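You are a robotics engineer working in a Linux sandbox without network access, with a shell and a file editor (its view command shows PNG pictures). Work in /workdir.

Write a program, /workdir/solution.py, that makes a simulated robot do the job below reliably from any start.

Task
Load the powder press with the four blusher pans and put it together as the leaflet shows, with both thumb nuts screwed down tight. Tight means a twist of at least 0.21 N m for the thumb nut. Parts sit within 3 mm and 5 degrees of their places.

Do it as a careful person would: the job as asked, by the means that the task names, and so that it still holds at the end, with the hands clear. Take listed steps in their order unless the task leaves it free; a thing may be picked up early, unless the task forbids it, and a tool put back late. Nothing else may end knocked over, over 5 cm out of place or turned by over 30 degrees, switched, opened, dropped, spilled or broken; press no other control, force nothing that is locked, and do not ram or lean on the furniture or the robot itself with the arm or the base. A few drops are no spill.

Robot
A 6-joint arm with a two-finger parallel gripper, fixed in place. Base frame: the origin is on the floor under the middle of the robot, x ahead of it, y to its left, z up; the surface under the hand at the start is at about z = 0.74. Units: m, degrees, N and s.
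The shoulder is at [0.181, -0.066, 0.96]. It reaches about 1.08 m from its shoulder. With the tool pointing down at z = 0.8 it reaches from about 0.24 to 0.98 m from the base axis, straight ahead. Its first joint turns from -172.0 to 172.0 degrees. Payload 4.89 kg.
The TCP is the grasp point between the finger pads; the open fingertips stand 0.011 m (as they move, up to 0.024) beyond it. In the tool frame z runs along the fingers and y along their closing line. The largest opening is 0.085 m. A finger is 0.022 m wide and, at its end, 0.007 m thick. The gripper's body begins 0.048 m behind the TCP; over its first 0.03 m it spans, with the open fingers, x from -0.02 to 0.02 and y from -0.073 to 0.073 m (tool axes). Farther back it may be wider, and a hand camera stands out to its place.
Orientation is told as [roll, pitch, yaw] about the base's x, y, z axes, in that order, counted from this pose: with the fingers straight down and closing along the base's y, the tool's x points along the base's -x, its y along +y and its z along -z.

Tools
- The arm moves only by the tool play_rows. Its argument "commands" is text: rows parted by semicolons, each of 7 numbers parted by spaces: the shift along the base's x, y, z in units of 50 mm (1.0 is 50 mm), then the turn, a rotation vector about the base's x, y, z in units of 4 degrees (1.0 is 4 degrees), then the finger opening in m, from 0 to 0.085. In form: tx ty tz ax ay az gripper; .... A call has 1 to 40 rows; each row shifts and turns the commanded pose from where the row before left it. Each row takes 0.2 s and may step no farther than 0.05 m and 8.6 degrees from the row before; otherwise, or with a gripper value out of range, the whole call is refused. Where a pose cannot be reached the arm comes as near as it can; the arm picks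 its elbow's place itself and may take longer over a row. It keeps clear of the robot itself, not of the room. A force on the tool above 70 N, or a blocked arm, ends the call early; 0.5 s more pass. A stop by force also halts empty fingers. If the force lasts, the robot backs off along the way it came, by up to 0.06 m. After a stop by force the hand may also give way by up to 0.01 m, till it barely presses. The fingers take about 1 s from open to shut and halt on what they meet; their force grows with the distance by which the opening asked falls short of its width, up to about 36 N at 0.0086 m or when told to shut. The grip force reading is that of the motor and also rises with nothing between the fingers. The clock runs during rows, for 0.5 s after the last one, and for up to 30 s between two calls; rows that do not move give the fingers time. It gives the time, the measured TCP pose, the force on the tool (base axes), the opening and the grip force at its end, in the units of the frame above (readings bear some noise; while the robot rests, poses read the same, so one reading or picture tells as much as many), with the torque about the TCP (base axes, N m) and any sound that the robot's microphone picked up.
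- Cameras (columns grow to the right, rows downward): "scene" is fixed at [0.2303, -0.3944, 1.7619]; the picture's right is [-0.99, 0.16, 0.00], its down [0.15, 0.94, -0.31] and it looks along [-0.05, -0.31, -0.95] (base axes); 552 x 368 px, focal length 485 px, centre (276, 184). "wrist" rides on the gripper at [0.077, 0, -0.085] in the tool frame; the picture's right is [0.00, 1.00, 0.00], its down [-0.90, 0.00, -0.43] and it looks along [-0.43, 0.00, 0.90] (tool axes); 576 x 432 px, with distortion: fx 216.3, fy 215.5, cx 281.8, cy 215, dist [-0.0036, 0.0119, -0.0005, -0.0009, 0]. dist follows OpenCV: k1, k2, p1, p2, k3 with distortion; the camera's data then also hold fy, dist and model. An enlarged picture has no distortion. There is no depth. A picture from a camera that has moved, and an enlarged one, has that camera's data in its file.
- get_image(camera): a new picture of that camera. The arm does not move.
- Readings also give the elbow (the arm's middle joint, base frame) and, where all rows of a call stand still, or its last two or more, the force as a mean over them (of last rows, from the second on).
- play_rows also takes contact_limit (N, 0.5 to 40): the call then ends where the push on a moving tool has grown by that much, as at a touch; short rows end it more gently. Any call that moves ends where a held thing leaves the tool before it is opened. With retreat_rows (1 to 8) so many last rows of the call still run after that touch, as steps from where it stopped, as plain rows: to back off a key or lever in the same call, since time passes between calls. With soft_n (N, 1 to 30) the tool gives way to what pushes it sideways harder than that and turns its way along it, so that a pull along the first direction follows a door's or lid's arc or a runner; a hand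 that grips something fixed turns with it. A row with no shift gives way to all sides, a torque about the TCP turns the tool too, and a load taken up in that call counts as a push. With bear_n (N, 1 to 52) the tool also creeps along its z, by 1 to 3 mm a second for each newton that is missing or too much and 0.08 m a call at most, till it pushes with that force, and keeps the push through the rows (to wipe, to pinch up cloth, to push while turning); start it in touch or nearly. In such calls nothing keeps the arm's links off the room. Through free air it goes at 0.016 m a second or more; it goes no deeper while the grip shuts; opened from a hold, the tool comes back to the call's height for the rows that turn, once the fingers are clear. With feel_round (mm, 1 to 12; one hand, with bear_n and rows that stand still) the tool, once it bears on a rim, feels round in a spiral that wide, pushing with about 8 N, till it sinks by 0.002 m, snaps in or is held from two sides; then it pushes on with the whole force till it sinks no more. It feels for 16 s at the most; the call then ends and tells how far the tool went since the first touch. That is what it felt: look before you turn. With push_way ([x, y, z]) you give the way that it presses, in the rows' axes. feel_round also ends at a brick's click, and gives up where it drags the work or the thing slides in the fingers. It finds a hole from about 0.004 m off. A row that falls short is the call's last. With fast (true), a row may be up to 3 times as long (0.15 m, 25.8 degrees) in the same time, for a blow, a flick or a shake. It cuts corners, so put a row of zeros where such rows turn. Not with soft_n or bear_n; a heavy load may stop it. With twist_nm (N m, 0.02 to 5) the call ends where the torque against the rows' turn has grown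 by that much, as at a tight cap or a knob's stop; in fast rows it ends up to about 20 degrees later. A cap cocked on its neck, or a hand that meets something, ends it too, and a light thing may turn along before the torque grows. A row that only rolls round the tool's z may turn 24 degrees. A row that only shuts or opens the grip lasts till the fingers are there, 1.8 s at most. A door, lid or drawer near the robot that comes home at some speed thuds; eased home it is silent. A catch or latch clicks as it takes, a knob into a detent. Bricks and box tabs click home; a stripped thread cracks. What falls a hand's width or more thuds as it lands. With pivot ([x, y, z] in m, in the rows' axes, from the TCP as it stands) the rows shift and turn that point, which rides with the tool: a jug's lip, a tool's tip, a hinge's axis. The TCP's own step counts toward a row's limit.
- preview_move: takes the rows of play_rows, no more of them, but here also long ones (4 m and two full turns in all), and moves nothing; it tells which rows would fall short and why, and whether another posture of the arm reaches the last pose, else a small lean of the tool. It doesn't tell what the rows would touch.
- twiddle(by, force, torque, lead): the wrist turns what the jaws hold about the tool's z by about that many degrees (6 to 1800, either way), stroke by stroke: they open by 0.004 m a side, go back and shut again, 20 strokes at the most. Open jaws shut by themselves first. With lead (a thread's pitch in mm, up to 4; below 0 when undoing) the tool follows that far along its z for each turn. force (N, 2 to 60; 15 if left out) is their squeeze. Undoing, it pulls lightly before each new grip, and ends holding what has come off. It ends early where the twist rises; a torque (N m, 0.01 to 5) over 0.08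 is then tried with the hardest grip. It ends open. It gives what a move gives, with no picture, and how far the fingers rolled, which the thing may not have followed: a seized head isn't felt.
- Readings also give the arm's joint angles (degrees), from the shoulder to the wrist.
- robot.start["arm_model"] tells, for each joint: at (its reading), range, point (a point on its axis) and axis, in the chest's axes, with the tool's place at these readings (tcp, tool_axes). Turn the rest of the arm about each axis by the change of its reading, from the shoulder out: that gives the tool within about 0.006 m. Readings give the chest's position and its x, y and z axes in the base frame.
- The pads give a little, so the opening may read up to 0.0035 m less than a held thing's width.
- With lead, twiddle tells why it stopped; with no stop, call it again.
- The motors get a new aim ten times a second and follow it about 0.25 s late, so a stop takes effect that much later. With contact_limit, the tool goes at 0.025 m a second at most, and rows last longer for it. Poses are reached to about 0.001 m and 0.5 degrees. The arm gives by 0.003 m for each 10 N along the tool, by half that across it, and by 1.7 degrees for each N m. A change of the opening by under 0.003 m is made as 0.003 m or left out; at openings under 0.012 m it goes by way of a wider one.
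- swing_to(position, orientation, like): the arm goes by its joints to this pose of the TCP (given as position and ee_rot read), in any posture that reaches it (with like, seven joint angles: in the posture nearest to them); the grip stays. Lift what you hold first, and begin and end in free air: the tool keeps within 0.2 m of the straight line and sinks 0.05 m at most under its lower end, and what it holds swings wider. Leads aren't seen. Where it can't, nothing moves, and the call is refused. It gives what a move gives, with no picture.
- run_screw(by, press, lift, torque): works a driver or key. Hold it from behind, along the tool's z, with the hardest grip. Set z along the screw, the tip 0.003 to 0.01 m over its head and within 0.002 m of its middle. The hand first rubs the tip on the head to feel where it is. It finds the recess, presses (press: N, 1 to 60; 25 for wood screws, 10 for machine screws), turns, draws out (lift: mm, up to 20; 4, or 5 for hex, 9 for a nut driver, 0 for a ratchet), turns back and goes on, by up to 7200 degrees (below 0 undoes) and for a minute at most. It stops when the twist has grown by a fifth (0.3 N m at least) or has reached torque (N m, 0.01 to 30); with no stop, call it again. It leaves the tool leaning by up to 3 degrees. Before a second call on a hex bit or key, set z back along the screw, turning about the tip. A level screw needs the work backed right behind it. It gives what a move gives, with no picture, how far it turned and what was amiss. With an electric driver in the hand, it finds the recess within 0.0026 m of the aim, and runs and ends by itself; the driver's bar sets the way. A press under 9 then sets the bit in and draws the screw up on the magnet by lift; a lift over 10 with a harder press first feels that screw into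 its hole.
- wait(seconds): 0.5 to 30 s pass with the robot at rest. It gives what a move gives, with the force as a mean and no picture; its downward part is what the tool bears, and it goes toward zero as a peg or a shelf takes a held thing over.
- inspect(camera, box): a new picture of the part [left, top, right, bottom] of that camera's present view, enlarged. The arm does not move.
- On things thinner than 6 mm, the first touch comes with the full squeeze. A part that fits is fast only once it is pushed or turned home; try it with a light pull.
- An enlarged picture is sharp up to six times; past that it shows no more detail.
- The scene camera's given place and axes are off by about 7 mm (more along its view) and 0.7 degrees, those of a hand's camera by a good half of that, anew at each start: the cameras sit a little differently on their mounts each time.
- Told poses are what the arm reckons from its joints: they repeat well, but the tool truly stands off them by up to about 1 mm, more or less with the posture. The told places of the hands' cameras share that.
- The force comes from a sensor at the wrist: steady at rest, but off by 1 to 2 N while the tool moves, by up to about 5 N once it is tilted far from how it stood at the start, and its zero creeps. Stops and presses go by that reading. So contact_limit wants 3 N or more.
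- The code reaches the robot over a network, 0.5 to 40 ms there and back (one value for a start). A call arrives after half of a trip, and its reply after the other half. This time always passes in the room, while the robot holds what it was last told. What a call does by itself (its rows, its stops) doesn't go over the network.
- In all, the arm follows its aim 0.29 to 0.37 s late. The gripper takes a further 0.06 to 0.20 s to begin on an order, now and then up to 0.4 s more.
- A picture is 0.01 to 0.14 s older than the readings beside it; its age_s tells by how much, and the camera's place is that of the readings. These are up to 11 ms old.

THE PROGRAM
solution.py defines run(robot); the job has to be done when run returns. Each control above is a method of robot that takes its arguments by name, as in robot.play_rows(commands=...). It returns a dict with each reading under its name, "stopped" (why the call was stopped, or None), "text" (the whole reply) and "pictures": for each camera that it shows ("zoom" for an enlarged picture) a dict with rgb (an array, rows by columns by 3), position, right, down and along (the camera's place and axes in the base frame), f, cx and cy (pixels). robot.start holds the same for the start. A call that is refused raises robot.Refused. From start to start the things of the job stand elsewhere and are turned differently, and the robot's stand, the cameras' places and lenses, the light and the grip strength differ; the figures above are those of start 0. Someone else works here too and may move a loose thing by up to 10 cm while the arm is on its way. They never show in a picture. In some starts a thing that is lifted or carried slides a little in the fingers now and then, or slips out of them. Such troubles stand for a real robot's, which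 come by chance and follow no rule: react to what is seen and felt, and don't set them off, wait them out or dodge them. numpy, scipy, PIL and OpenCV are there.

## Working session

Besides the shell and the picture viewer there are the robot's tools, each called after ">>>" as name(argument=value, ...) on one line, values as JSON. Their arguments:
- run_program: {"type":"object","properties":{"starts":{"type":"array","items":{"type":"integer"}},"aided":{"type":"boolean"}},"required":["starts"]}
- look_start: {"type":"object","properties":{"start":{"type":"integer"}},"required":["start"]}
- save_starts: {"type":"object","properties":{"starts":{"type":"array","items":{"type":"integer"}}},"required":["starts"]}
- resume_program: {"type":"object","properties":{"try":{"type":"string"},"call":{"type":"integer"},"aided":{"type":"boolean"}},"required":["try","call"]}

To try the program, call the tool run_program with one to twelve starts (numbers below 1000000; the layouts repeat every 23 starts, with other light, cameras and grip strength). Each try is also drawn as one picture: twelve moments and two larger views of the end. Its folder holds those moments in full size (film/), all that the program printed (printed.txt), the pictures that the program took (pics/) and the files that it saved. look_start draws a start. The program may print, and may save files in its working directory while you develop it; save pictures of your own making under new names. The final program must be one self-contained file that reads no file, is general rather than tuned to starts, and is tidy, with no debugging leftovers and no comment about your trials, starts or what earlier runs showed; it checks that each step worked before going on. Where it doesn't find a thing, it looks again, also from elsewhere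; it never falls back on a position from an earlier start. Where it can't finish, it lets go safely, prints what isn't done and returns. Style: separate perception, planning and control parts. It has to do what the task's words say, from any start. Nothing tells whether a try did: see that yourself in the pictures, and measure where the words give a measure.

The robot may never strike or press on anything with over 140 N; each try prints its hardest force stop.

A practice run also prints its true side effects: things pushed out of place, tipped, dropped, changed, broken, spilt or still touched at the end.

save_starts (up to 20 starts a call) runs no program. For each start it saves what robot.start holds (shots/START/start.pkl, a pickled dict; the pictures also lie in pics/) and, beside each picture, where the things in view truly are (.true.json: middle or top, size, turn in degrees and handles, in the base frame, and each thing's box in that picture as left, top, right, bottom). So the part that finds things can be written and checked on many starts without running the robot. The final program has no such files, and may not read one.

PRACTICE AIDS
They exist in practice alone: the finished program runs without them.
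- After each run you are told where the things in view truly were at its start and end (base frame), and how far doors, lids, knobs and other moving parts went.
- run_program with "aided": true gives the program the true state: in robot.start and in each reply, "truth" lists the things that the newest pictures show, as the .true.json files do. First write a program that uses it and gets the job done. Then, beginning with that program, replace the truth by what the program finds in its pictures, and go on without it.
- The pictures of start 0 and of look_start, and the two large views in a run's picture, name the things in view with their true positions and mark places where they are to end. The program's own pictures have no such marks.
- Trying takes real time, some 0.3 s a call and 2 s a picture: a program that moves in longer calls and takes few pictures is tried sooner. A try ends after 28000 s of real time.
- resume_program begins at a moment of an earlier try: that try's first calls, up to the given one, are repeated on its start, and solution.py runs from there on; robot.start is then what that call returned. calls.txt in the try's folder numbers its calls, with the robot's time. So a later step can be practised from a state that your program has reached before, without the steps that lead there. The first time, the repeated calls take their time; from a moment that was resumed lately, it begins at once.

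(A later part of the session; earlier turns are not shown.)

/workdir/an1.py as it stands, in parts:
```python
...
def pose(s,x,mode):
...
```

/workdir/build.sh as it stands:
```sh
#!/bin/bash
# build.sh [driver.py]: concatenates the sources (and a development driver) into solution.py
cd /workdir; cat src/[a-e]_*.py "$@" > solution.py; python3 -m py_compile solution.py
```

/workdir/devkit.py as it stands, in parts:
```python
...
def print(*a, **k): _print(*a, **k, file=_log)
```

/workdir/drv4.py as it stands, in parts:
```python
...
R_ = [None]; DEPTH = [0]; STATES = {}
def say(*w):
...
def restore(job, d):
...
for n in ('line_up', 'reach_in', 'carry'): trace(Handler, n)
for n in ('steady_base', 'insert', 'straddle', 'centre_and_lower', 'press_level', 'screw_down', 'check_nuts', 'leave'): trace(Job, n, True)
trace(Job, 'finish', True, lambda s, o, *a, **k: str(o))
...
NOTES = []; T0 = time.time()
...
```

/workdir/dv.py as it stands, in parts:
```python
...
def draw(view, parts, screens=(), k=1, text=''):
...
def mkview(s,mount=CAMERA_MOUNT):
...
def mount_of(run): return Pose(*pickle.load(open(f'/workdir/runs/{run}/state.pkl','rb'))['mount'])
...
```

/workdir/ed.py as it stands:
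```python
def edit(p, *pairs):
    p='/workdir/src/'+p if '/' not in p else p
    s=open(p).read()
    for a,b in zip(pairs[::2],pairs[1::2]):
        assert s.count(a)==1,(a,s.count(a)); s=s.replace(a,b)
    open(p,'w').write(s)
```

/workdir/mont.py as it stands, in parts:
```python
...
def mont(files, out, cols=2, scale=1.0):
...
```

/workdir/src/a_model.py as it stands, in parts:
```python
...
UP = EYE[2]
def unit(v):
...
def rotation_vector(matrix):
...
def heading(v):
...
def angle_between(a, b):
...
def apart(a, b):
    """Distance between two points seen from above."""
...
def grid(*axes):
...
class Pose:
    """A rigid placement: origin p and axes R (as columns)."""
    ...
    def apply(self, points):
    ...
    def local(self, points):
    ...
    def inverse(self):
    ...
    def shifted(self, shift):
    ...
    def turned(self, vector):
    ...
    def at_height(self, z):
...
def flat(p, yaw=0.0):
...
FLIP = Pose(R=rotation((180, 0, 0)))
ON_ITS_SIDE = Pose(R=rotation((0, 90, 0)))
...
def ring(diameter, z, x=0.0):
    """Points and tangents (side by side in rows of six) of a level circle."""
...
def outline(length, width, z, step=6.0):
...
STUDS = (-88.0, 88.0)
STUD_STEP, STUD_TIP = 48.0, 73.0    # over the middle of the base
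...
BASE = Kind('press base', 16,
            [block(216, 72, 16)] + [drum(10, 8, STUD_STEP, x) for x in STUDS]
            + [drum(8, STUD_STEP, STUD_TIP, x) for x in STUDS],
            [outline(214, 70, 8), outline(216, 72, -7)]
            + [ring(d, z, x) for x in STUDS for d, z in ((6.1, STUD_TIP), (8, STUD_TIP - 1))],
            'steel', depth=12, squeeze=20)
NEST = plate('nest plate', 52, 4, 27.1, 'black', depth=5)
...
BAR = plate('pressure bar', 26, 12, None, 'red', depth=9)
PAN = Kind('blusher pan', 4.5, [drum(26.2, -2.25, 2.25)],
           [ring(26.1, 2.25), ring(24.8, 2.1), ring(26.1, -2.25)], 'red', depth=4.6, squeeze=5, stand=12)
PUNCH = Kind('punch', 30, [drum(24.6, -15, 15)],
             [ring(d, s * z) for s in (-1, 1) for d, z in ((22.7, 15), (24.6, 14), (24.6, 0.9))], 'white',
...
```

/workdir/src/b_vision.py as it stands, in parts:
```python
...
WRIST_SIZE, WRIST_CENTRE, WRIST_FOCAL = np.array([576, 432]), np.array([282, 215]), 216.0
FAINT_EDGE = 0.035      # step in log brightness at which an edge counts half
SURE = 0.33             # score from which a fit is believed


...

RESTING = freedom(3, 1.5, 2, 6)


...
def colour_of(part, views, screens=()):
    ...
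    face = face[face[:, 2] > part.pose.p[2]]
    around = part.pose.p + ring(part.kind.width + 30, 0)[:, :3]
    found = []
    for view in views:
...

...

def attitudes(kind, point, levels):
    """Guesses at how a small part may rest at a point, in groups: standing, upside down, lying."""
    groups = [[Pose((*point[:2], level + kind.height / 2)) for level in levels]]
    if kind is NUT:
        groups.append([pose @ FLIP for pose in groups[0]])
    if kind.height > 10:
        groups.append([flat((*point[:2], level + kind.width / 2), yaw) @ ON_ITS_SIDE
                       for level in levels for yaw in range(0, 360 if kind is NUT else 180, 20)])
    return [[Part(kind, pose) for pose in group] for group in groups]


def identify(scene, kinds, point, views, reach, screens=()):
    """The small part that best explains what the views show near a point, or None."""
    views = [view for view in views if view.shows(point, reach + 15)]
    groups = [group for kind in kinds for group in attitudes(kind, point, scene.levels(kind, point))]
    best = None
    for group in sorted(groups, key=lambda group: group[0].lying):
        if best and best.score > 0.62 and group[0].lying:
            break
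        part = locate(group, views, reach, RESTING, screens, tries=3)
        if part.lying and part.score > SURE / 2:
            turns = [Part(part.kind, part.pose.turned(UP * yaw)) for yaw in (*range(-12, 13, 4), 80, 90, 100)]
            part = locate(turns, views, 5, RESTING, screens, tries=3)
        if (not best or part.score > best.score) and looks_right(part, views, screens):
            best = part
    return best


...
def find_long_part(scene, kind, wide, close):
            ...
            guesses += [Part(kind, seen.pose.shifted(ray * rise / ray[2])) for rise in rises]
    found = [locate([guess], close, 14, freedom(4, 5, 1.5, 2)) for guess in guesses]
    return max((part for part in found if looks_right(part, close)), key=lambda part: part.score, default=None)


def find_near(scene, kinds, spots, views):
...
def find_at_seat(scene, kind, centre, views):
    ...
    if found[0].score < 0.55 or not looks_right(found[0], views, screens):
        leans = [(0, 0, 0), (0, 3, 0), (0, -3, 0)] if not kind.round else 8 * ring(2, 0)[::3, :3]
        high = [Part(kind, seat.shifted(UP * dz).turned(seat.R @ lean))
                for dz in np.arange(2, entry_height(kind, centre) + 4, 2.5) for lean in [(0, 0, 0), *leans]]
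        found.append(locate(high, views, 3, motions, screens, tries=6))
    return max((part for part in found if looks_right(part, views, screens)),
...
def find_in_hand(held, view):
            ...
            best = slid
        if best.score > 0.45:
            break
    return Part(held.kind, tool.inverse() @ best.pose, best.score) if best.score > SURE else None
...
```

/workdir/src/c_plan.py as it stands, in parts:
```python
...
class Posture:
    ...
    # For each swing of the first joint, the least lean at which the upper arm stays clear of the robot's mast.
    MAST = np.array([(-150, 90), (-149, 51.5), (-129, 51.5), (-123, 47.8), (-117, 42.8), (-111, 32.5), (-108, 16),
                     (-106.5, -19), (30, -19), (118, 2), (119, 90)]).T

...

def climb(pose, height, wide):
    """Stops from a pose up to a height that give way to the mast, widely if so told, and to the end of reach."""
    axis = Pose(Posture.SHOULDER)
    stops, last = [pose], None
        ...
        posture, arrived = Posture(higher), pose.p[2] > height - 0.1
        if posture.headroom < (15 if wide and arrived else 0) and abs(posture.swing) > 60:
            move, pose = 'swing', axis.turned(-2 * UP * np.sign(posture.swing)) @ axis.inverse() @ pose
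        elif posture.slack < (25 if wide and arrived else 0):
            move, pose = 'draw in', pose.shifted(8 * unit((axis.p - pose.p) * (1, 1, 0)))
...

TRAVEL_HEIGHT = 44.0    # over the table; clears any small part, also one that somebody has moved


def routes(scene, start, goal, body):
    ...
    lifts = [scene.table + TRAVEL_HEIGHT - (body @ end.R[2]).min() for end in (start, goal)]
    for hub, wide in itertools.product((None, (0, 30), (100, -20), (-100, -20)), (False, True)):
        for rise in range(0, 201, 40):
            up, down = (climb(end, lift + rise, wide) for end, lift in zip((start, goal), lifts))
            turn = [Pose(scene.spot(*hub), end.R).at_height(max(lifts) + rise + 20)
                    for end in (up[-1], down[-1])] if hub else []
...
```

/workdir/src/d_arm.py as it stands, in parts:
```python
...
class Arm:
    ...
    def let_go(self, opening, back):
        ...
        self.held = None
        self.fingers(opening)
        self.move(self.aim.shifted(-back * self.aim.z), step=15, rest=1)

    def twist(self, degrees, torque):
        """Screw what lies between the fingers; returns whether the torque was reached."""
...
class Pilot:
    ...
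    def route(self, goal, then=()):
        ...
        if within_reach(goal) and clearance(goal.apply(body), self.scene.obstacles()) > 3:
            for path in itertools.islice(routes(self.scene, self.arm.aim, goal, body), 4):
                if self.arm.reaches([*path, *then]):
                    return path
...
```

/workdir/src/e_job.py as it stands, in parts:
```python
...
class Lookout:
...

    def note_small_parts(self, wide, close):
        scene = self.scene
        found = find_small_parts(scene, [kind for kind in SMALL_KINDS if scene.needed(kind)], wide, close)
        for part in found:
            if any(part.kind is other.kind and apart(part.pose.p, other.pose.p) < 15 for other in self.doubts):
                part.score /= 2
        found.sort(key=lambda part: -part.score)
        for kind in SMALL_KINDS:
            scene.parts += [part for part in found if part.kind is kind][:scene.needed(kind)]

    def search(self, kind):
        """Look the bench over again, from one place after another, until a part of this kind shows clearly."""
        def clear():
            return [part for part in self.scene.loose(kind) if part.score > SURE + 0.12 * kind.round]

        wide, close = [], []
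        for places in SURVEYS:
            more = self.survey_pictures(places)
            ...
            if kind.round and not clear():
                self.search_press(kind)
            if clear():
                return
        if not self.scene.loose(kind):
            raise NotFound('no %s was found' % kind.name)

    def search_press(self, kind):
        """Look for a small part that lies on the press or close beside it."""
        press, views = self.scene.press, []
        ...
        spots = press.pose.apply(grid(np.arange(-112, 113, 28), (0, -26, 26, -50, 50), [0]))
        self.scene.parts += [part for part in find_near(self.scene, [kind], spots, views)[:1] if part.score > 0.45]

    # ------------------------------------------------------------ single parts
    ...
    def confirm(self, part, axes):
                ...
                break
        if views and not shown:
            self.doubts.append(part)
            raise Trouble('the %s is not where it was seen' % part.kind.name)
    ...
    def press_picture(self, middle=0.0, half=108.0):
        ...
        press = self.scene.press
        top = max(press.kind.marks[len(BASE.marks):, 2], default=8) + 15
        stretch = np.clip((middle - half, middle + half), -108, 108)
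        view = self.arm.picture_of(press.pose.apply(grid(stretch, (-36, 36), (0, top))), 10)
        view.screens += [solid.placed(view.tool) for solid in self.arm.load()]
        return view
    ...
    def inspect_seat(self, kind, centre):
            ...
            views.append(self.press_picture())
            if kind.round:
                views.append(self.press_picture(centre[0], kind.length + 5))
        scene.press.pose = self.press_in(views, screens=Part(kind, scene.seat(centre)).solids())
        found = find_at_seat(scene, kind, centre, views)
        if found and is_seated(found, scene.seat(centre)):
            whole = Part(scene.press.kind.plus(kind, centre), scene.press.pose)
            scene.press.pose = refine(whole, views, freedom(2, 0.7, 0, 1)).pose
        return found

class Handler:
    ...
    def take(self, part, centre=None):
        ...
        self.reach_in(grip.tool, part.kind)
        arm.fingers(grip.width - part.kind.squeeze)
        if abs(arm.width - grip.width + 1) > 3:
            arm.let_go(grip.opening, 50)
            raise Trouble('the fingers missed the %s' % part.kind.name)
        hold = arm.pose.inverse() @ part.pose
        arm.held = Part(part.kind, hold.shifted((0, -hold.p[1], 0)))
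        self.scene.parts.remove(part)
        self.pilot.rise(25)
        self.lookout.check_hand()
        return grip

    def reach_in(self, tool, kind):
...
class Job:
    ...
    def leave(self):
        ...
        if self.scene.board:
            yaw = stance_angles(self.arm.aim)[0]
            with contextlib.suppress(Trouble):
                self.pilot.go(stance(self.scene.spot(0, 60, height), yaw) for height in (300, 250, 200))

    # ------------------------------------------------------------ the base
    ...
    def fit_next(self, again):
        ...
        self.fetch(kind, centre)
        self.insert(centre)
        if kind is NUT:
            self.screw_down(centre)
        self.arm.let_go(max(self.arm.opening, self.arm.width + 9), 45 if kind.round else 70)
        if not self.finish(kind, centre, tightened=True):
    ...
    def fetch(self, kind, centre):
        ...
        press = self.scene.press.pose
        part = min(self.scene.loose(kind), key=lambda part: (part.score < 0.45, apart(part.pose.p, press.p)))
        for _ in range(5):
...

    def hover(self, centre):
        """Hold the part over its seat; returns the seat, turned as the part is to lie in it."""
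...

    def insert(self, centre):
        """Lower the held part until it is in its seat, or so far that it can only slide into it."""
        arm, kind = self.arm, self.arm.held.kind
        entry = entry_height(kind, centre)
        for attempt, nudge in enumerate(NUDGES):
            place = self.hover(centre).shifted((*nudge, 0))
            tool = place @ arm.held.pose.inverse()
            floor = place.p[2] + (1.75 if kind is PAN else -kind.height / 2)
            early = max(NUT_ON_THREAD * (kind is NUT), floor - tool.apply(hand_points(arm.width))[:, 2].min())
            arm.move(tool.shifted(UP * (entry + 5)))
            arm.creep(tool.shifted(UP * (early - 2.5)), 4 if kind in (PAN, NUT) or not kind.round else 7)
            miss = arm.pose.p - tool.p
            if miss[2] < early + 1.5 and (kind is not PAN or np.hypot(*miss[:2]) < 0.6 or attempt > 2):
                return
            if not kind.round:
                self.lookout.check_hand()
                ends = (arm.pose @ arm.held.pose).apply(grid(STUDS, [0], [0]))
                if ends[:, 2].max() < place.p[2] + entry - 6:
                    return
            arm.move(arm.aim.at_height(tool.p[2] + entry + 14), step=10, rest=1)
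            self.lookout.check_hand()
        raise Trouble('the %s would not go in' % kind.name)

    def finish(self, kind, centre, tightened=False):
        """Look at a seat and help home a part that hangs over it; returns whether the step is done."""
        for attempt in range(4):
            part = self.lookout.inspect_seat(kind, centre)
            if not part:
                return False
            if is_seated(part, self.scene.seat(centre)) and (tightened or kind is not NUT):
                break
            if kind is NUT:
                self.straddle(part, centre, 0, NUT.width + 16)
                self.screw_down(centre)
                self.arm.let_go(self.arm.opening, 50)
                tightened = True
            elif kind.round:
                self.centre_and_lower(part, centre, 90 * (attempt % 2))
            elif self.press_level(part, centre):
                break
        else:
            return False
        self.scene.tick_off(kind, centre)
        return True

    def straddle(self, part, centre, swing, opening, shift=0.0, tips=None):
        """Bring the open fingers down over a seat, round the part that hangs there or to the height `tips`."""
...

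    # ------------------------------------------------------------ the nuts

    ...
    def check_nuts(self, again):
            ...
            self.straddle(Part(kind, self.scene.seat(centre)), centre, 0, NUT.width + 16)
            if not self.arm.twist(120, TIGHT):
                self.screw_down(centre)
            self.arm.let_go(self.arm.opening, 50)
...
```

```bash
cd /workdir && cp -r src src_v3 && python3 - <<'EOF'
from ed import edit
edit('b_vision.py',
'''SURE = 0.33             # score from which a fit is believed
''','''SURE, CLEAR = 0.33, 0.45    # scores from which a fit is believed, and from which it needs no second opinion
''',
'''FAINT_EDGE = 0.035      # step''','''FAINT_EDGE = 0.035          # step''',
'''RESTING = freedom(3, 1.5, 2, 6)
''','''RESTING, LEANING = freedom(3, 1.5, 2, 6), freedom(3, 3, 9, 3)
''',
'''def attitudes(kind, point, levels):
    """Guesses at how a small part may rest at a point, in groups: standing, upside down, lying."""
    groups = [[Pose((*point[:2], level + kind.height / 2)) for level in levels]]
    if kind is NUT:
        groups.append([pose @ FLIP for pose in groups[0]])
    if kind.height > 10:
        groups.append([flat((*point[:2], level + kind.width / 2), yaw) @ ON_ITS_SIDE
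                       for level in levels for yaw in range(0, 360 if kind is NUT else 180, 20)])
    return [[Part(kind, pose) for pose in group] for group in groups]


def identify(scene, kinds, point, views, reach, screens=()):
    """The small part that best explains what the views show near a point, or None."""
    views = [view for view in views if view.shows(point, reach + 15)]
    groups = [group for kind in kinds for group in attitudes(kind, point, scene.levels(kind, point))]
    best = None
    for group in sorted(groups, key=lambda group: group[0].lying):
        if best and best.score > 0.62 and group[0].lying:
            break
        part = locate(group, views, reach, RESTING, screens, tries=3)
        if part.lying and part.score > SURE / 2:
            turns = [Part(part.kind, part.pose.turned(UP * yaw)) for yaw in (*range(-12, 13, 4), 80, 90, 100)]
            part = locate(turns, views, 5, RESTING, screens, tries=3)
        if (not best or part.score > best.score) and looks_right(part, views, screens):
            best = part
    return best
''','''def leanings(part):
    """The ways in which a level part may lean on something, with its lowest point as low as before."""
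    if part.kind.round:
        turns = [tilt * unit(way) for tilt, size in ((18, 2), (40, 20)) for way in ring(size, 0)[::2, :3]]
    else:
        turns = [sign * np.array(turn) for sign in (-1, 1)
                 for turn in ((0, 4, 0), (0, 9, 0), (0, 16, 0), (12, 0, 0), (25, 0, 0))]
    for turn in turns:
        leant = Part(part.kind, part.pose.turned(part.pose.R @ turn))
        yield Part(part.kind, leant.pose.shifted(UP * (part.outline()[:, 2].min() - leant.outline()[:, 2].min())))


def attitudes(kind, point, levels):
    """Guesses at how a small part may rest at a point, in groups: standing, upside down, lying."""
    groups = [[Pose((*point[:2], level + kind.height / 2)) for level in levels]]
    if kind is NUT:
        groups.append([pose @ FLIP for pose in groups[0]])
    if kind.height > 10:
        groups.append([flat((*point[:2], level + kind.width / 2), yaw) @ ON_ITS_SIDE
                       for level in levels for yaw in range(0, 360 if kind is NUT else 180, 20)])
    return [[Part(kind, pose) for pose in group] for group in groups]


def identify(scene, kinds, point, views, reach, screens=()):
    """The small part that best explains what the views show near a point, or None.

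    Where only one kind is sought, it may also lean on something.
    """
    views = [view for view in views if view.shows(point, reach + 15)]
    groups = [group for kind in kinds for group in attitudes(kind, point, scene.levels(kind, point))]
    trials = [(group, RESTING) for group in sorted(groups, key=lambda group: group[0].lying)]
    if len(kinds) == 1:
        trials.append(([leant for part in groups[0] for leant in leanings(part)], LEANING))
    best = None
    for group, motions in trials:
        if best and best.score > 0.62 and abs(group[0].pose.z[2]) < 0.99:
            break
        part = locate(group, views, reach, motions, screens, tries=3)
        if part.lying and part.score > SURE / 2:
            turns = [Part(part.kind, part.pose.turned(UP * yaw)) for yaw in (*range(-12, 13, 4), 80, 90, 100)]
            part = locate(turns, views, 5, RESTING, screens, tries=3)
        part.score -= 0.03 * (motions is LEANING)
        if (not best or part.score > best.score) and looks_right(part, views, screens):
            best = part
    return best
''',
'''    found = [locate([guess], close, 14, freedom(4, 5, 1.5, 2)) for guess in guesses]
    return max(''','''    found = [locate([guess], close, 14, freedom(4, 5, 1.5, 2)) for guess in guesses]
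    if not any(part.score > 0.55 and looks_right(part, close) for part in found):
        found += [locate(list(leanings(guess)), close, 14, LEANING) for guess in guesses[::2]]
    return max(''',
'''        if best.score > 0.45:
            break''','''        if best.score > CLEAR:
            break''',
'''if part.score > 0.45]
        if len(sightings)''','''if part.score > CLEAR]
        if len(sightings)''',
'''        leans = [(0, 0, 0), (0, 3, 0), (0, -3, 0)] if not kind.round else 8 * ring(2, 0)[::3, :3]
        high = [Part(kind, seat.shifted(UP * dz).turned(seat.R @ lean))
                for dz in np.arange(2, entry_height(kind, centre) + 4, 2.5) for lean in [(0, 0, 0), *leans]]
''','''        leans = 8 * ring(2, 0)[::3, :3] if kind.round else grid((-7, 0, 7), (-7, -3.5, 0, 3.5, 7), [0])
        high = [Part(kind, seat.shifted(UP * dz).turned(seat.R @ lean))
                for dz in np.arange(2, entry_height(kind, centre) + 4, 2.5) for lean in [(0, 0, 0), *leans]]
''')
edit('c_plan.py',
'''    MAST = np.array([(-150, 90), (-149, 51.5), (-129, 51.5), (-123, 47.8), (-117, 42.8), (-111, 32.5), (-108, 16),
                     (-106.5, -19), (30, -19), (118, 2), (119, 90)]).T''',
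'''    MAST = np.array([(-150, 90), (-149, 52), (-128, 52), (-122, 48), (-116, 43), (-110, 33), (-107, 17),
                     (-105.5, -19), (30, -19), (118, 2), (119, 90)]).T''',
'''def climb(pose, height, wide):
    """Stops from a pose up to a height that give way to the mast, widely if so told, and to the end of reach."""
''','''def climb(pose, height, caution):
    """Stops from a pose up to a height that give way to the mast and to the end of reach.

    `caution` is the ease that the arm is to keep on the way up and at the top.
    """
''',
'''        if posture.headroom < (15 if wide and arrived else 0) and abs(posture.swing) > 60:''',
'''        if posture.headroom < caution[int(arrived)] and abs(posture.swing) > 60:''',
'''        elif posture.slack < (25 if wide and arrived else 0):''','''        elif posture.slack < 2 * caution[int(arrived)]:''',
'''    for hub, wide in itertools.product((None, (0, 30), (100, -20), (-100, -20)), (False, True)):
        for rise in range(0, 201, 40):
            up, down = (climb(end, lift + rise, wide) for end, lift in zip((start, goal), lifts))
''','''    for hub, caution in itertools.product((None, (0, 30), (100, -20), (-100, -20)), CAUTIONS):
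        for rise in range(0, 201, 40):
            up, down = (climb(end, lift + rise, caution) for end, lift in zip((start, goal), lifts))
''',
'''TRAVEL_HEIGHT = 44.0    # over the table; clears any small part, also one that somebody has moved
''','''TRAVEL_HEIGHT = 44.0    # over the table; clears any small part, also one that somebody has moved
CAUTIONS = ((0, 0), (0, 14), (7, 14), (18, 18))
''')
edit('d_arm.py',
'''            for path in itertools.islice(routes(self.scene, self.arm.aim, goal, body), 4):
''','''            for path in itertools.islice(routes(self.scene, self.arm.aim, goal, body), 6):
''',
'''        self.fingers(opening)
        self.move(self.aim.shifted(-back * self.aim.z), step=15, rest=1)
''','''        self.fingers(opening)
        with contextlib.suppress(OutOfReach):
            self.move(self.aim.shifted(-back * self.aim.z), step=15, rest=1)
''')
edit('e_job.py',
'''    def note_small_parts(self, wide, close):
        scene = self.scene
        found = find_small_parts(scene, [kind for kind in SMALL_KINDS if scene.needed(kind)], wide, close)
        for part in found:
            if any(part.kind is other.kind and apart(part.pose.p, other.pose.p) < 15 for other in self.doubts):
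                part.score /= 2
        found.sort(key=lambda part: -part.score)
        for kind in SMALL_KINDS:
            scene.parts += [part for part in found if part.kind is kind][:scene.needed(kind)]
''','''    def note_small_parts(self, wide, close):
        self.keep_surest(find_small_parts(self.scene, list(filter(self.scene.needed, SMALL_KINDS)), wide, close))

    def keep_surest(self, found):
        """Add as many of the parts to the scene as are still needed."""
        for part in found:
            if any(part.kind is other.kind and apart(part.pose.p, other.pose.p) < 15 for other in self.doubts):
                part.score /= 2
        found.sort(key=lambda part: -part.score)
        for kind in SMALL_KINDS:
            self.scene.parts += [part for part in found if part.kind is kind][:self.scene.needed(kind)]
''',
'''        def clear():
            return [part for part in self.scene.loose(kind) if part.score > SURE + 0.12 * kind.round]

        wide, close = [], []
''','''        def clear():
            return any(part.score > (CLEAR if kind.round else SURE) for part in scene.loose(kind))

        scene, wide, close = self.scene, [], []
''',
'''                self.search_press(kind)
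            if clear():
                return
        if not self.scene.loose(kind):
''','''                scene.parts = [part for part in scene.parts if part.kind is not kind]
                self.keep_surest(find_small_parts(scene, [kind], wide, close) + self.search_press(kind))
            if clear():
                return
        if not scene.loose(kind):
''',
'''        """Look for a small part that lies on the press or close beside it."""''','''        """The small parts of a kind that lie on the press or close beside it."""''',
'''        self.scene.parts += [part for part in find_near(self.scene, [kind], spots, views)[:1] if part.score > 0.45]
''','''        return find_near(self.scene, [kind], spots, views)[:1]
''',
'''        if views and not shown:
''','''        if views and (not shown or part.kind.round and part.score < CLEAR):
''',
'''        top = max(press.kind.marks[len(BASE.marks):, 2], default=8) + 15
        stretch = np.clip((middle - half, middle + half), -108, 108)
''','''        stretch = np.clip((middle - half, middle + half), -108, 108)
        top = max(press.kind.marks[len(BASE.marks):, 2], default=8) + 15 if half < 100 else STUD_TIP + 12
''',
'''key=lambda part: (part.score < 0.45, apart''','''key=lambda part: (part.score < CLEAR, apart''',
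'''            yaw = stance_angles(self.arm.aim)[0]
            with contextlib.suppress(Trouble):
                self.pilot.go(stance(self.scene.spot(0, 60, height), yaw) for height in (300, 250, 200))
''','''            yaws = stance_angles(self.arm.aim)[0], heading(self.scene.board.x)
            with contextlib.suppress(Trouble):
                self.pilot.go(stance(self.scene.spot(0, y, 250), yaw) for y in (60, 0, 120) for yaw in yaws)
''',
'''        self.insert(centre)
        if kind is NUT:
            self.screw_down(centre)
''','''        if kind.round:
            self.insert(centre)
        else:
            self.bring_plate(centre)
            self.lower_plate(centre)
        if kind is NUT:
            self.screw_down(centre)
''')
s=open('/workdir/src/e_job.py').read()
a=s.index('    def hover(self, centre):'); b=s.index('    def finish(self')
s=s[:a]+'''    def insert(self, centre):
        """Lower the held round part until it is in its seat, or so far that it can only slide into it."""
        arm, scene, kind = self.arm, self.scene, self.arm.held.kind
        entry = entry_height(kind, centre)
        for attempt, nudge in enumerate(NUDGES):
            place = self.handler.carry(seatings(scene.press, arm.held, centre), entry + 14)
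            seen = self.lookout.press_in([self.lookout.press_picture(centre[0], kind.length + 10)], turning=False)
            tool = place.shifted(seen.p - scene.press.pose.p + (*nudge, 0)) @ arm.held.pose.inverse()
            floor = seen.p[2] + centre[2] + (1.75 if kind is PAN else -kind.height / 2)
            early = max(NUT_ON_THREAD * (kind is NUT), floor - tool.apply(hand_points(arm.width))[:, 2].min())
            arm.move(tool.shifted(UP * (entry + 5)))
            arm.creep(tool.shifted(UP * (early - 2.5)), 4 if kind in (PAN, NUT) else 7)
            miss = arm.pose.p - tool.p
            if miss[2] < early + 1.5 and (kind is not PAN or np.hypot(*miss[:2]) < 0.6 or attempt > 2):
                return
            arm.move(arm.aim.at_height(tool.p[2] + entry + 14), step=10, rest=1)
            self.lookout.check_hand()
        raise Trouble('the %s would not go in' % kind.name)

    def plate_seatings(self, centre):
        """The two ways for the held plate to lie in its seat, the nearer first."""
        now = self.arm.pose @ self.arm.held.pose
        return sorted(seatings(self.scene.press, self.arm.held, centre), key=lambda place: -place.x @ now.x)

    def bring_plate(self, centre):
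        """Hold the plate over the studs. As it hides the press there, check from beside it that this hasn't moved."""
        arm, press = self.arm, self.scene.press
        above = entry_height(arm.held.kind, centre) + 14
        beside = sorted((press.pose.y * side + UP * (above + 10) for side in (-65, 65)),
                        key=lambda shift: apart(press.pose.p + shift, arm.pose.p))
        if self.pilot.go(place.shifted(shift) @ arm.held.pose.inverse()
                         for place in self.plate_seatings(centre) for shift in beside):
            seen = self.lookout.press_in([self.lookout.press_picture()])
            if apart(seen.p, press.pose.p) > 2 or angle_between(seen.x, press.pose.x) > 1.2:
                press.pose = seen
        self.handler.carry(self.plate_seatings(centre), above)

    def lower_plate(self, centre):
        """Lower the held plate past the tips and the shoulders of the studs.

        An end that catches on such a ledge turns the plate in the fingers too easily to be felt,
        so the camera checks it just below each, before it can wedge.
        """
        arm, kind, place = self.arm, self.arm.held.kind, self.plate_seatings(centre)[0]
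        tips, shoulders = entry_height(kind, centre), STUD_STEP + kind.height / 2 - centre[2]

        def higher_end():
            return (arm.pose @ arm.held.pose).apply(grid(STUDS, [0], [0]))[:, 2].max() - place.p[2]

        for ledge in (tips, shoulders) if higher_end() > tips - 5 else (shoulders,):
            for nudge in NUDGES:
                for height in (ledge + 3, max(ledge - 5, 0)):
                    arm.creep(place.shifted((*nudge, height)) @ arm.held.pose.inverse(), 8)
                    self.lookout.check_hand()
                if higher_end() < height + 2.5:
                    break
            else:
                raise Trouble('the %s would not go over the studs' % kind.name)
        arm.creep(place.shifted(-UP * 1.5) @ arm.held.pose.inverse(), 4)

'''+s[b:]
open('/workdir/src/e_job.py','w').write(s)
edit('e_job.py',
'''            if is_seated(part, self.scene.seat(centre)) and (tightened or kind is not NUT):
                break
            if kind is NUT:
                self.straddle(part, centre, 0, NUT.width + 16)
                self.screw_down(centre)
                self.arm.let_go(self.arm.opening, 50)
                tightened = True
            elif kind.round:
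                self.centre_and_lower(part, centre, 90 * (attempt % 2))
            elif self.press_level(part, centre):
                break
        else:
            return False
        self.scene.tick_off(kind, centre)
        return True
''','''            if is_seated(part, self.scene.seat(centre)) and (tightened or kind is not NUT):
                self.scene.tick_off(kind, centre)
                return True
            self.straddle(part, centre, 90 * (kind in (PAN, PUNCH, SLEEVE, WASHER) and attempt % 2))
            if kind is NUT:
                self.screw_down(centre)
                tightened = True
            elif kind.round:
                self.centre_and_lower(part, centre)
            else:
                self.handler.close_on(part, kind.width)
                self.lookout.check_hand()
                self.lower_plate(centre)
            self.arm.let_go(max(self.arm.opening, kind.width + 9), 50)
        return False
''',
'''        arm.fingers(grip.width - part.kind.squeeze)
        if abs(arm.width - grip.width + 1) > 3:
            arm.let_go(grip.opening, 50)
            raise Trouble('the fingers missed the %s' % part.kind.name)
        hold = arm.pose.inverse() @ part.pose
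        arm.held = Part(part.kind, hold.shifted((0, -hold.p[1], 0)))
        self.scene.parts.remove(part)
        self.pilot.rise(25)
        self.lookout.check_hand()
        return grip
''','''        self.close_on(part, grip.width)
        self.scene.parts.remove(part)
        self.pilot.rise(25)
        self.lookout.check_hand()
        return grip

    def close_on(self, part, width):
        """Shut the fingers on the part between them and check that they meet it at its width."""
        arm, opening = self.arm, self.arm.opening
        arm.fingers(width - part.kind.squeeze)
        if abs(arm.width - width + 1) > 3:
            arm.let_go(opening, 50)
            raise Trouble('the fingers missed the %s' % part.kind.name)
        hold = arm.pose.inverse() @ part.pose
        arm.held = Part(part.kind, hold.shifted((0, -hold.p[1], 0)))
''',
'''centre, 0, NUT.width + 16)
            if not self.arm.twist''','''centre)
            if not self.arm.twist''')
s=open('/workdir/src/e_job.py').read()
a=s.index('    def straddle(self'); b=s.index('    # ------------------------------------------------------------ the nuts')
s=s[:a]+'''    def straddle(self, part, centre, swing=0):
        """Bring the open fingers down over a seat, round the part that sits or hangs there."""
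        kind, opening = part.kind, part.kind.width + 12
        tips = max(part.pose.p[2] + kind.height / 2 - kind.depth, self.scene.ground(part.pose.p) + 0.3)
        spot = self.scene.seat(centre).at_height(tips + finger_reach(kind.width)).p
        self.arm.fingers(opening)
        for turn in (swing, swing + 180, 0, 180):
            tool = stance(spot, self.lookout.along_press() + turn)
            if (clearance(tool.apply(hand_points(opening)) + UP * 3, self.scene.obstacles()) > 1
                    and self.pilot.travel(tool.shifted(UP * 35), [tool])):
                self.arm.creep(tool, 6)
                return
        raise Trouble('the arm finds no way to the %s on the press' % kind.name)

    def centre_and_lower(self, part, centre):
        """Pinch the round part between the fingers over the middle of its seat and lower it."""
        self.arm.fingers(part.kind.width - 2)
        self.arm.creep(self.arm.aim.shifted(UP * (self.scene.seat(centre).p[2] - part.pose.p[2])), 6)

'''+s[b:]
open('/workdir/src/e_job.py','w').write(s)
edit('/workdir/drv4.py',"'centre_and_lower', 'press_level',","'centre_and_lower', 'bring_plate', 'lower_plate',")
EOF
awk 'length>120{print FILENAME": "FNR}' src/*.py; cat > t13.py <<'EOF'
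from dv import *
S=load('021_start103'); m=mount_of('021_start103'); st=pickle.load(open('runs/021_start103/state.pkl','rb'))['states'][16][1]
exec(open('drv4.py').read().split('def dump')[1].split('def listing')[0].join(['def dump','']))
class J: pass
j=J(); j.scene=Scene(); j.arm=J(); restore(j,st); sc=j.scene; sc.parts=[sc.press]
V=[mkview(s,m) for s in S if 1076<s['n']<=1094]; wide=[v for v in V if v.f<300]; close=[v for v in V if v.f>=300]
print(len(wide),len(close)); t=time.time()
for p in find_small_parts(sc,[NUT],wide,close): print(p.pose.p,angle_between(p.pose.z,UP),heading(p.pose.z),p.score)
print(time.time()-t)
p=find_small_parts(sc,[NUT],wide,close)[0]
for g in itertools.islice(grips(sc,p,15),5): print(g.tool.p,stance_angles(g.tool),g.cost,g.rest is None)
# the wedged nest plate
S=load('021_start93'); m=mount_of('021_start93'); st=pickle.load(open('runs/021_start93/state.pkl','rb'))['states'][0][1]
j.scene=Scene(); restore(j,st); sc=j.scene
for ns in ((93,96),(119,122)):
    t=time.time(); p=find_at_seat(sc,NEST,(0,0,10),[mkview(s,m) for s in S if s['n'] in ns]); print(p and (p.pose.p,rotation_vector(p.pose.R),p.score),time.time()-t)
EOF
python3 t13.py
```

```text
2 12
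[ 351.06 -686.64  760.85] 42.65858248000279 -89.15457959282485 0.6190231021632091
[ 116.72 -533.4   755.74] 86.7016445739459 15.269772593401303 0.4052838750025304
44.1983597278595
[ 351.28 -696.47  777.48] [-90.32  30.65  -0.81] 11.877706779944074 False
[ 349.74 -694.75  778.22] [-74.66  23.46  10.27] 13.247158129804596 False
[ 351.29 -694.6   778.34] [-90.23  24.65  -0.77] 13.376929840396024 False
[ 353.33 -692.81  778.77] [ 75.53 -17.21  11.3 ] 14.504444047485377 False
[ 349.25 -692.81  778.82] [-75.78  17.55   9.88] 14.75649434879557 False
None 2.538339614868164
None 2.6100828647613525
```

```bash
cd /workdir && cat > t14.py <<'EOF'
from dv import *
exec(open('drv4.py').read().split('def dump')[1].split('def listing')[0].join(['def dump','']))
class J: pass
j=J(); j.arm=J()
S=load('021_start93'); m=mount_of('021_start93'); st=pickle.load(open('runs/021_start93/state.pkl','rb'))['states'][0][1]
j.scene=Scene(); restore(j,st); sc=j.scene; ims=[]
for ns in ((93,96),(119,122)):
    V=[mkview(s,m) for s in S if s['n'] in ns]; seat=sc.seat((0,0,10)); scr=sc.press.solids()
    R=[refine(Part(NEST,seat.shifted(UP*dz).turned((r,p,0))),V,freedom(1.5,2,4,1),scr,(2,1.2,.8,.5,.35,.25,.25)) for dz in (29,31) for r in (-14,-7,0,7,14) for p in (-7,7)]
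    p=max(R,key=lambda p:p.score); print(p.pose.p-seat.p,rotation_vector(p.pose.R),p.score,colour_of(p,V,scr), looks_right(p,V,scr))
    ims+=[draw(v,[p],scr) for v in V]
    print([t for s in S if s['n']==ns[0] for t in s['truth'] if t['name']=='nest plate'])
mont(ims,'tmp/a.png',4,.6)
EOF
python3 t14.py
```

```text
[ 0.58  0.38 29.53] [ 1.98  8.42 -0.08] 0.6779544432704346 [ 0.05  0.02 -0.15] False
[{'name': 'nest plate', 'centre': [0.331, -0.707, 0.796], 'size': [0.2, 0.052, 0.004], 'yaw': -180.0, 'tilt': 9, 'foot_top_z': [0.779, 0.813]}]
[ 0.54  0.27 29.85] [ 1.94  8.17 -0.03] 0.7036762420388203 [ 0.05  0.02 -0.19] False
[{'name': 'nest plate', 'centre': [0.331, -0.707, 0.796], 'size': [0.2, 0.052, 0.004], 'yaw': -180.0, 'tilt': 9, 'foot_top_z': [0.779, 0.813]}]
```

View /workdir/tmp/a.png

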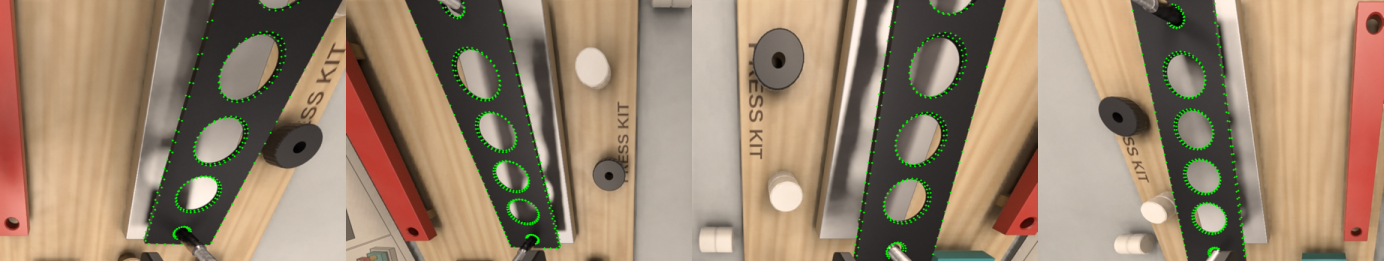

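```bash
cd /workdir && python3 - <<'EOF'
from ed import edit
edit('b_vision.py','''    around = part.pose.p + ring(part.kind.width + 30, 0)[:, :3]
''','''    kind = part.kind
    around = ring(kind.width + 30, 0) if kind.round else outline(kind.length + 50, kind.width + 50, 0)
    around = flat(part.pose.p, heading(part.pose.x)).apply(around[:, :3])
''')
EOF
cat >> dv.py <<'EOF'
exec('def dump'+open('/workdir/drv4.py').read().split('def dump')[1].split('def listing')[0])
class J: pass
def states(run): return pickle.load(open(f'/workdir/runs/{run}/state.pkl','rb'))['states']
def scene_at(run,k):
    j=J(); j.arm=J(); j.scene=Scene(); restore(j,states(run)[k][1]); return j.scene
EOF
cat > t15.py <<'EOF'
from dv import *
import collections,re
D=collections.defaultdict(list)
for run in ['021_start%d'%i for i in (94,95,98,99,100,103)]:
    S=load(run); m=mount_of(run); st=states(run)
    for k in st:
        if k+1 not in st: continue
        n=st[k+1][0]; V=[mkview(s,m) for s in S if n-8<=s['n']<=n]
        sc=scene_at(run,k); sc.press.pose=scene_at(run,k+1).press.pose; kind,c=STEPS[k]
        p=refine(Part(kind,sc.seat(c)),V,freedom(1.5,2,4,1),sc.press.solids())
        if p.score>.45: D[kind.name].append(colour_of(p,V,sc.press.solids()))
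    del S
for k,v in D.items(): print('%-13s'%k,len(v),np.nanmin(v,0),np.nanmax(v,0))
EOF
python3 t15.py; python3 t13.py | tail -2
```

```text
nest plate    6 [-0.02 -0.04 -0.86] [ 0.04 -0.   -0.75]
blusher pan   24 [0.5  0.18 0.44] [0.6  0.23 0.73]
guide plate   6 [-0.45 -0.03 -0.08] [-0.37 -0.    0.05]
punch         24 [-0.    0.01  0.32] [0.05 0.05 0.5 ]
stop sleeve   12 [-0.02  0.57 -0.54] [ 0.16  0.65 -0.4 ]
pressure bar  6 [ 0.6   0.04 -0.56] [ 0.76  0.08 -0.38]
thick washer  12 [-0.01 -0.    0.35] [0.06 0.04 0.65]
thumb nut     6 [-0.01 -0.02 -0.66] [ 0.06  0.01 -0.58]
(array([ 330.69, -706.94,  795.48]), array([ 1.97,  8.42, -0.08]), np.float64(0.6772064145297861)) 2.4735472202301025
(array([ 330.64, -707.05,  795.8 ]), array([ 1.94,  8.17, -0.03]), np.float64(0.7026624835895895)) 2.6065478324890137
```

```bash
cd /workdir && cat > faults.py <<'EOF'

# ---- injected troubles (development only)
P_DROP, P_CATCH, P_WEDGE, P_RIM = 0.06, 0.3, 0.2, 0.08
RNG = [None]; COUNT = dict(drop=0)
def tweak(job): RNG[0] = np.random.default_rng(int(R_[0].start['pictures']['scene']['rgb'].astype(int).sum()) + 1)
def fault(w): say('@@ FAULT', w); NOTES.append('@' + w)
_travel = Pilot.travel
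def travel(self, goal, then=()):
    arm, rng = self.arm, RNG[0]
    if arm.held and arm.held.kind is not BASE and apart(arm.aim.p, goal.p) > 30 and COUNT['drop'] < 3 and rng.random() < P_DROP:
        path = self.route(goal, then)
        if path:
            poses = along([arm.aim, *path], 20, 8); cut = rng.integers(1, len(poses) + 1)
            arm.play(poses[:cut]); COUNT['drop'] += 1
            fault('drop %s at %s' % (arm.held.kind.name, self.scene.press.pose.local((arm.pose @ arm.held.pose).p).round()))
            arm.opening = min(arm.width + 6, 85); arm.play((poses[cut:cut + 5] + [poses[-1]] * 0) or [arm.aim]); arm.fingers(arm.opening); arm.lose_grip()
    return _travel(self, goal, then)
Pilot.travel = travel
_lower = Job.lower_plate; SEEN = set()
def lower_plate(self, centre):
    global NUDGES
    arm, kind, r, keep = self.arm, self.arm.held.kind, RNG[0].random(), NUDGES
    first = kind not in SEEN; SEEN.add(kind)
    if first and r < P_WEDGE and kind is not BAR:
        fault('wedge ' + kind.name); place = self.plate_seatings(centre)[0]
        place = place @ flat((88, 0, 0), 0.55) @ Pose((-88, 0, 0)); sh = STUD_STEP + kind.height / 2 - centre[2]
        arm.creep(place.shifted(UP * (sh + 4)) @ arm.held.pose.inverse(), 6); arm.creep(place.shifted(UP * (sh - 7)) @ arm.held.pose.inverse(), 6)
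        self.lookout.check_hand(); return
    if first and r < P_WEDGE + P_CATCH:
        fault('catch ' + kind.name); NUDGES = ((0.9, 1.1),) + NUDGES
    try: _lower(self, centre)
    finally: NUDGES = keep
Job.lower_plate = lower_plate
_insert = Job.insert
def insert(self, centre):
    arm, kind = self.arm, self.arm.held.kind
    if kind is not NUT and RNG[0].random() < P_RIM:
        entry = entry_height(kind, centre); a = RNG[0].uniform(0, 6.28); off = {PAN: 2.2, PUNCH: 2.5, SLEEVE: 4, WASHER: 3}[kind] * np.array([np.cos(a), np.sin(a), 0])
        fault('rim ' + kind.name); place = self.handler.carry(seatings(self.scene.press, arm.held, centre), entry + 14)
        arm.creep(place.shifted(off + UP * (entry - 1)) @ arm.held.pose.inverse(), 4); return
    _insert(self, centre)
Job.insert = insert
EOF
./build.sh devkit.py drv4.py faults.py; rm -f runs/01[0-3]_*/pics/*
```

```text
(no output)
```

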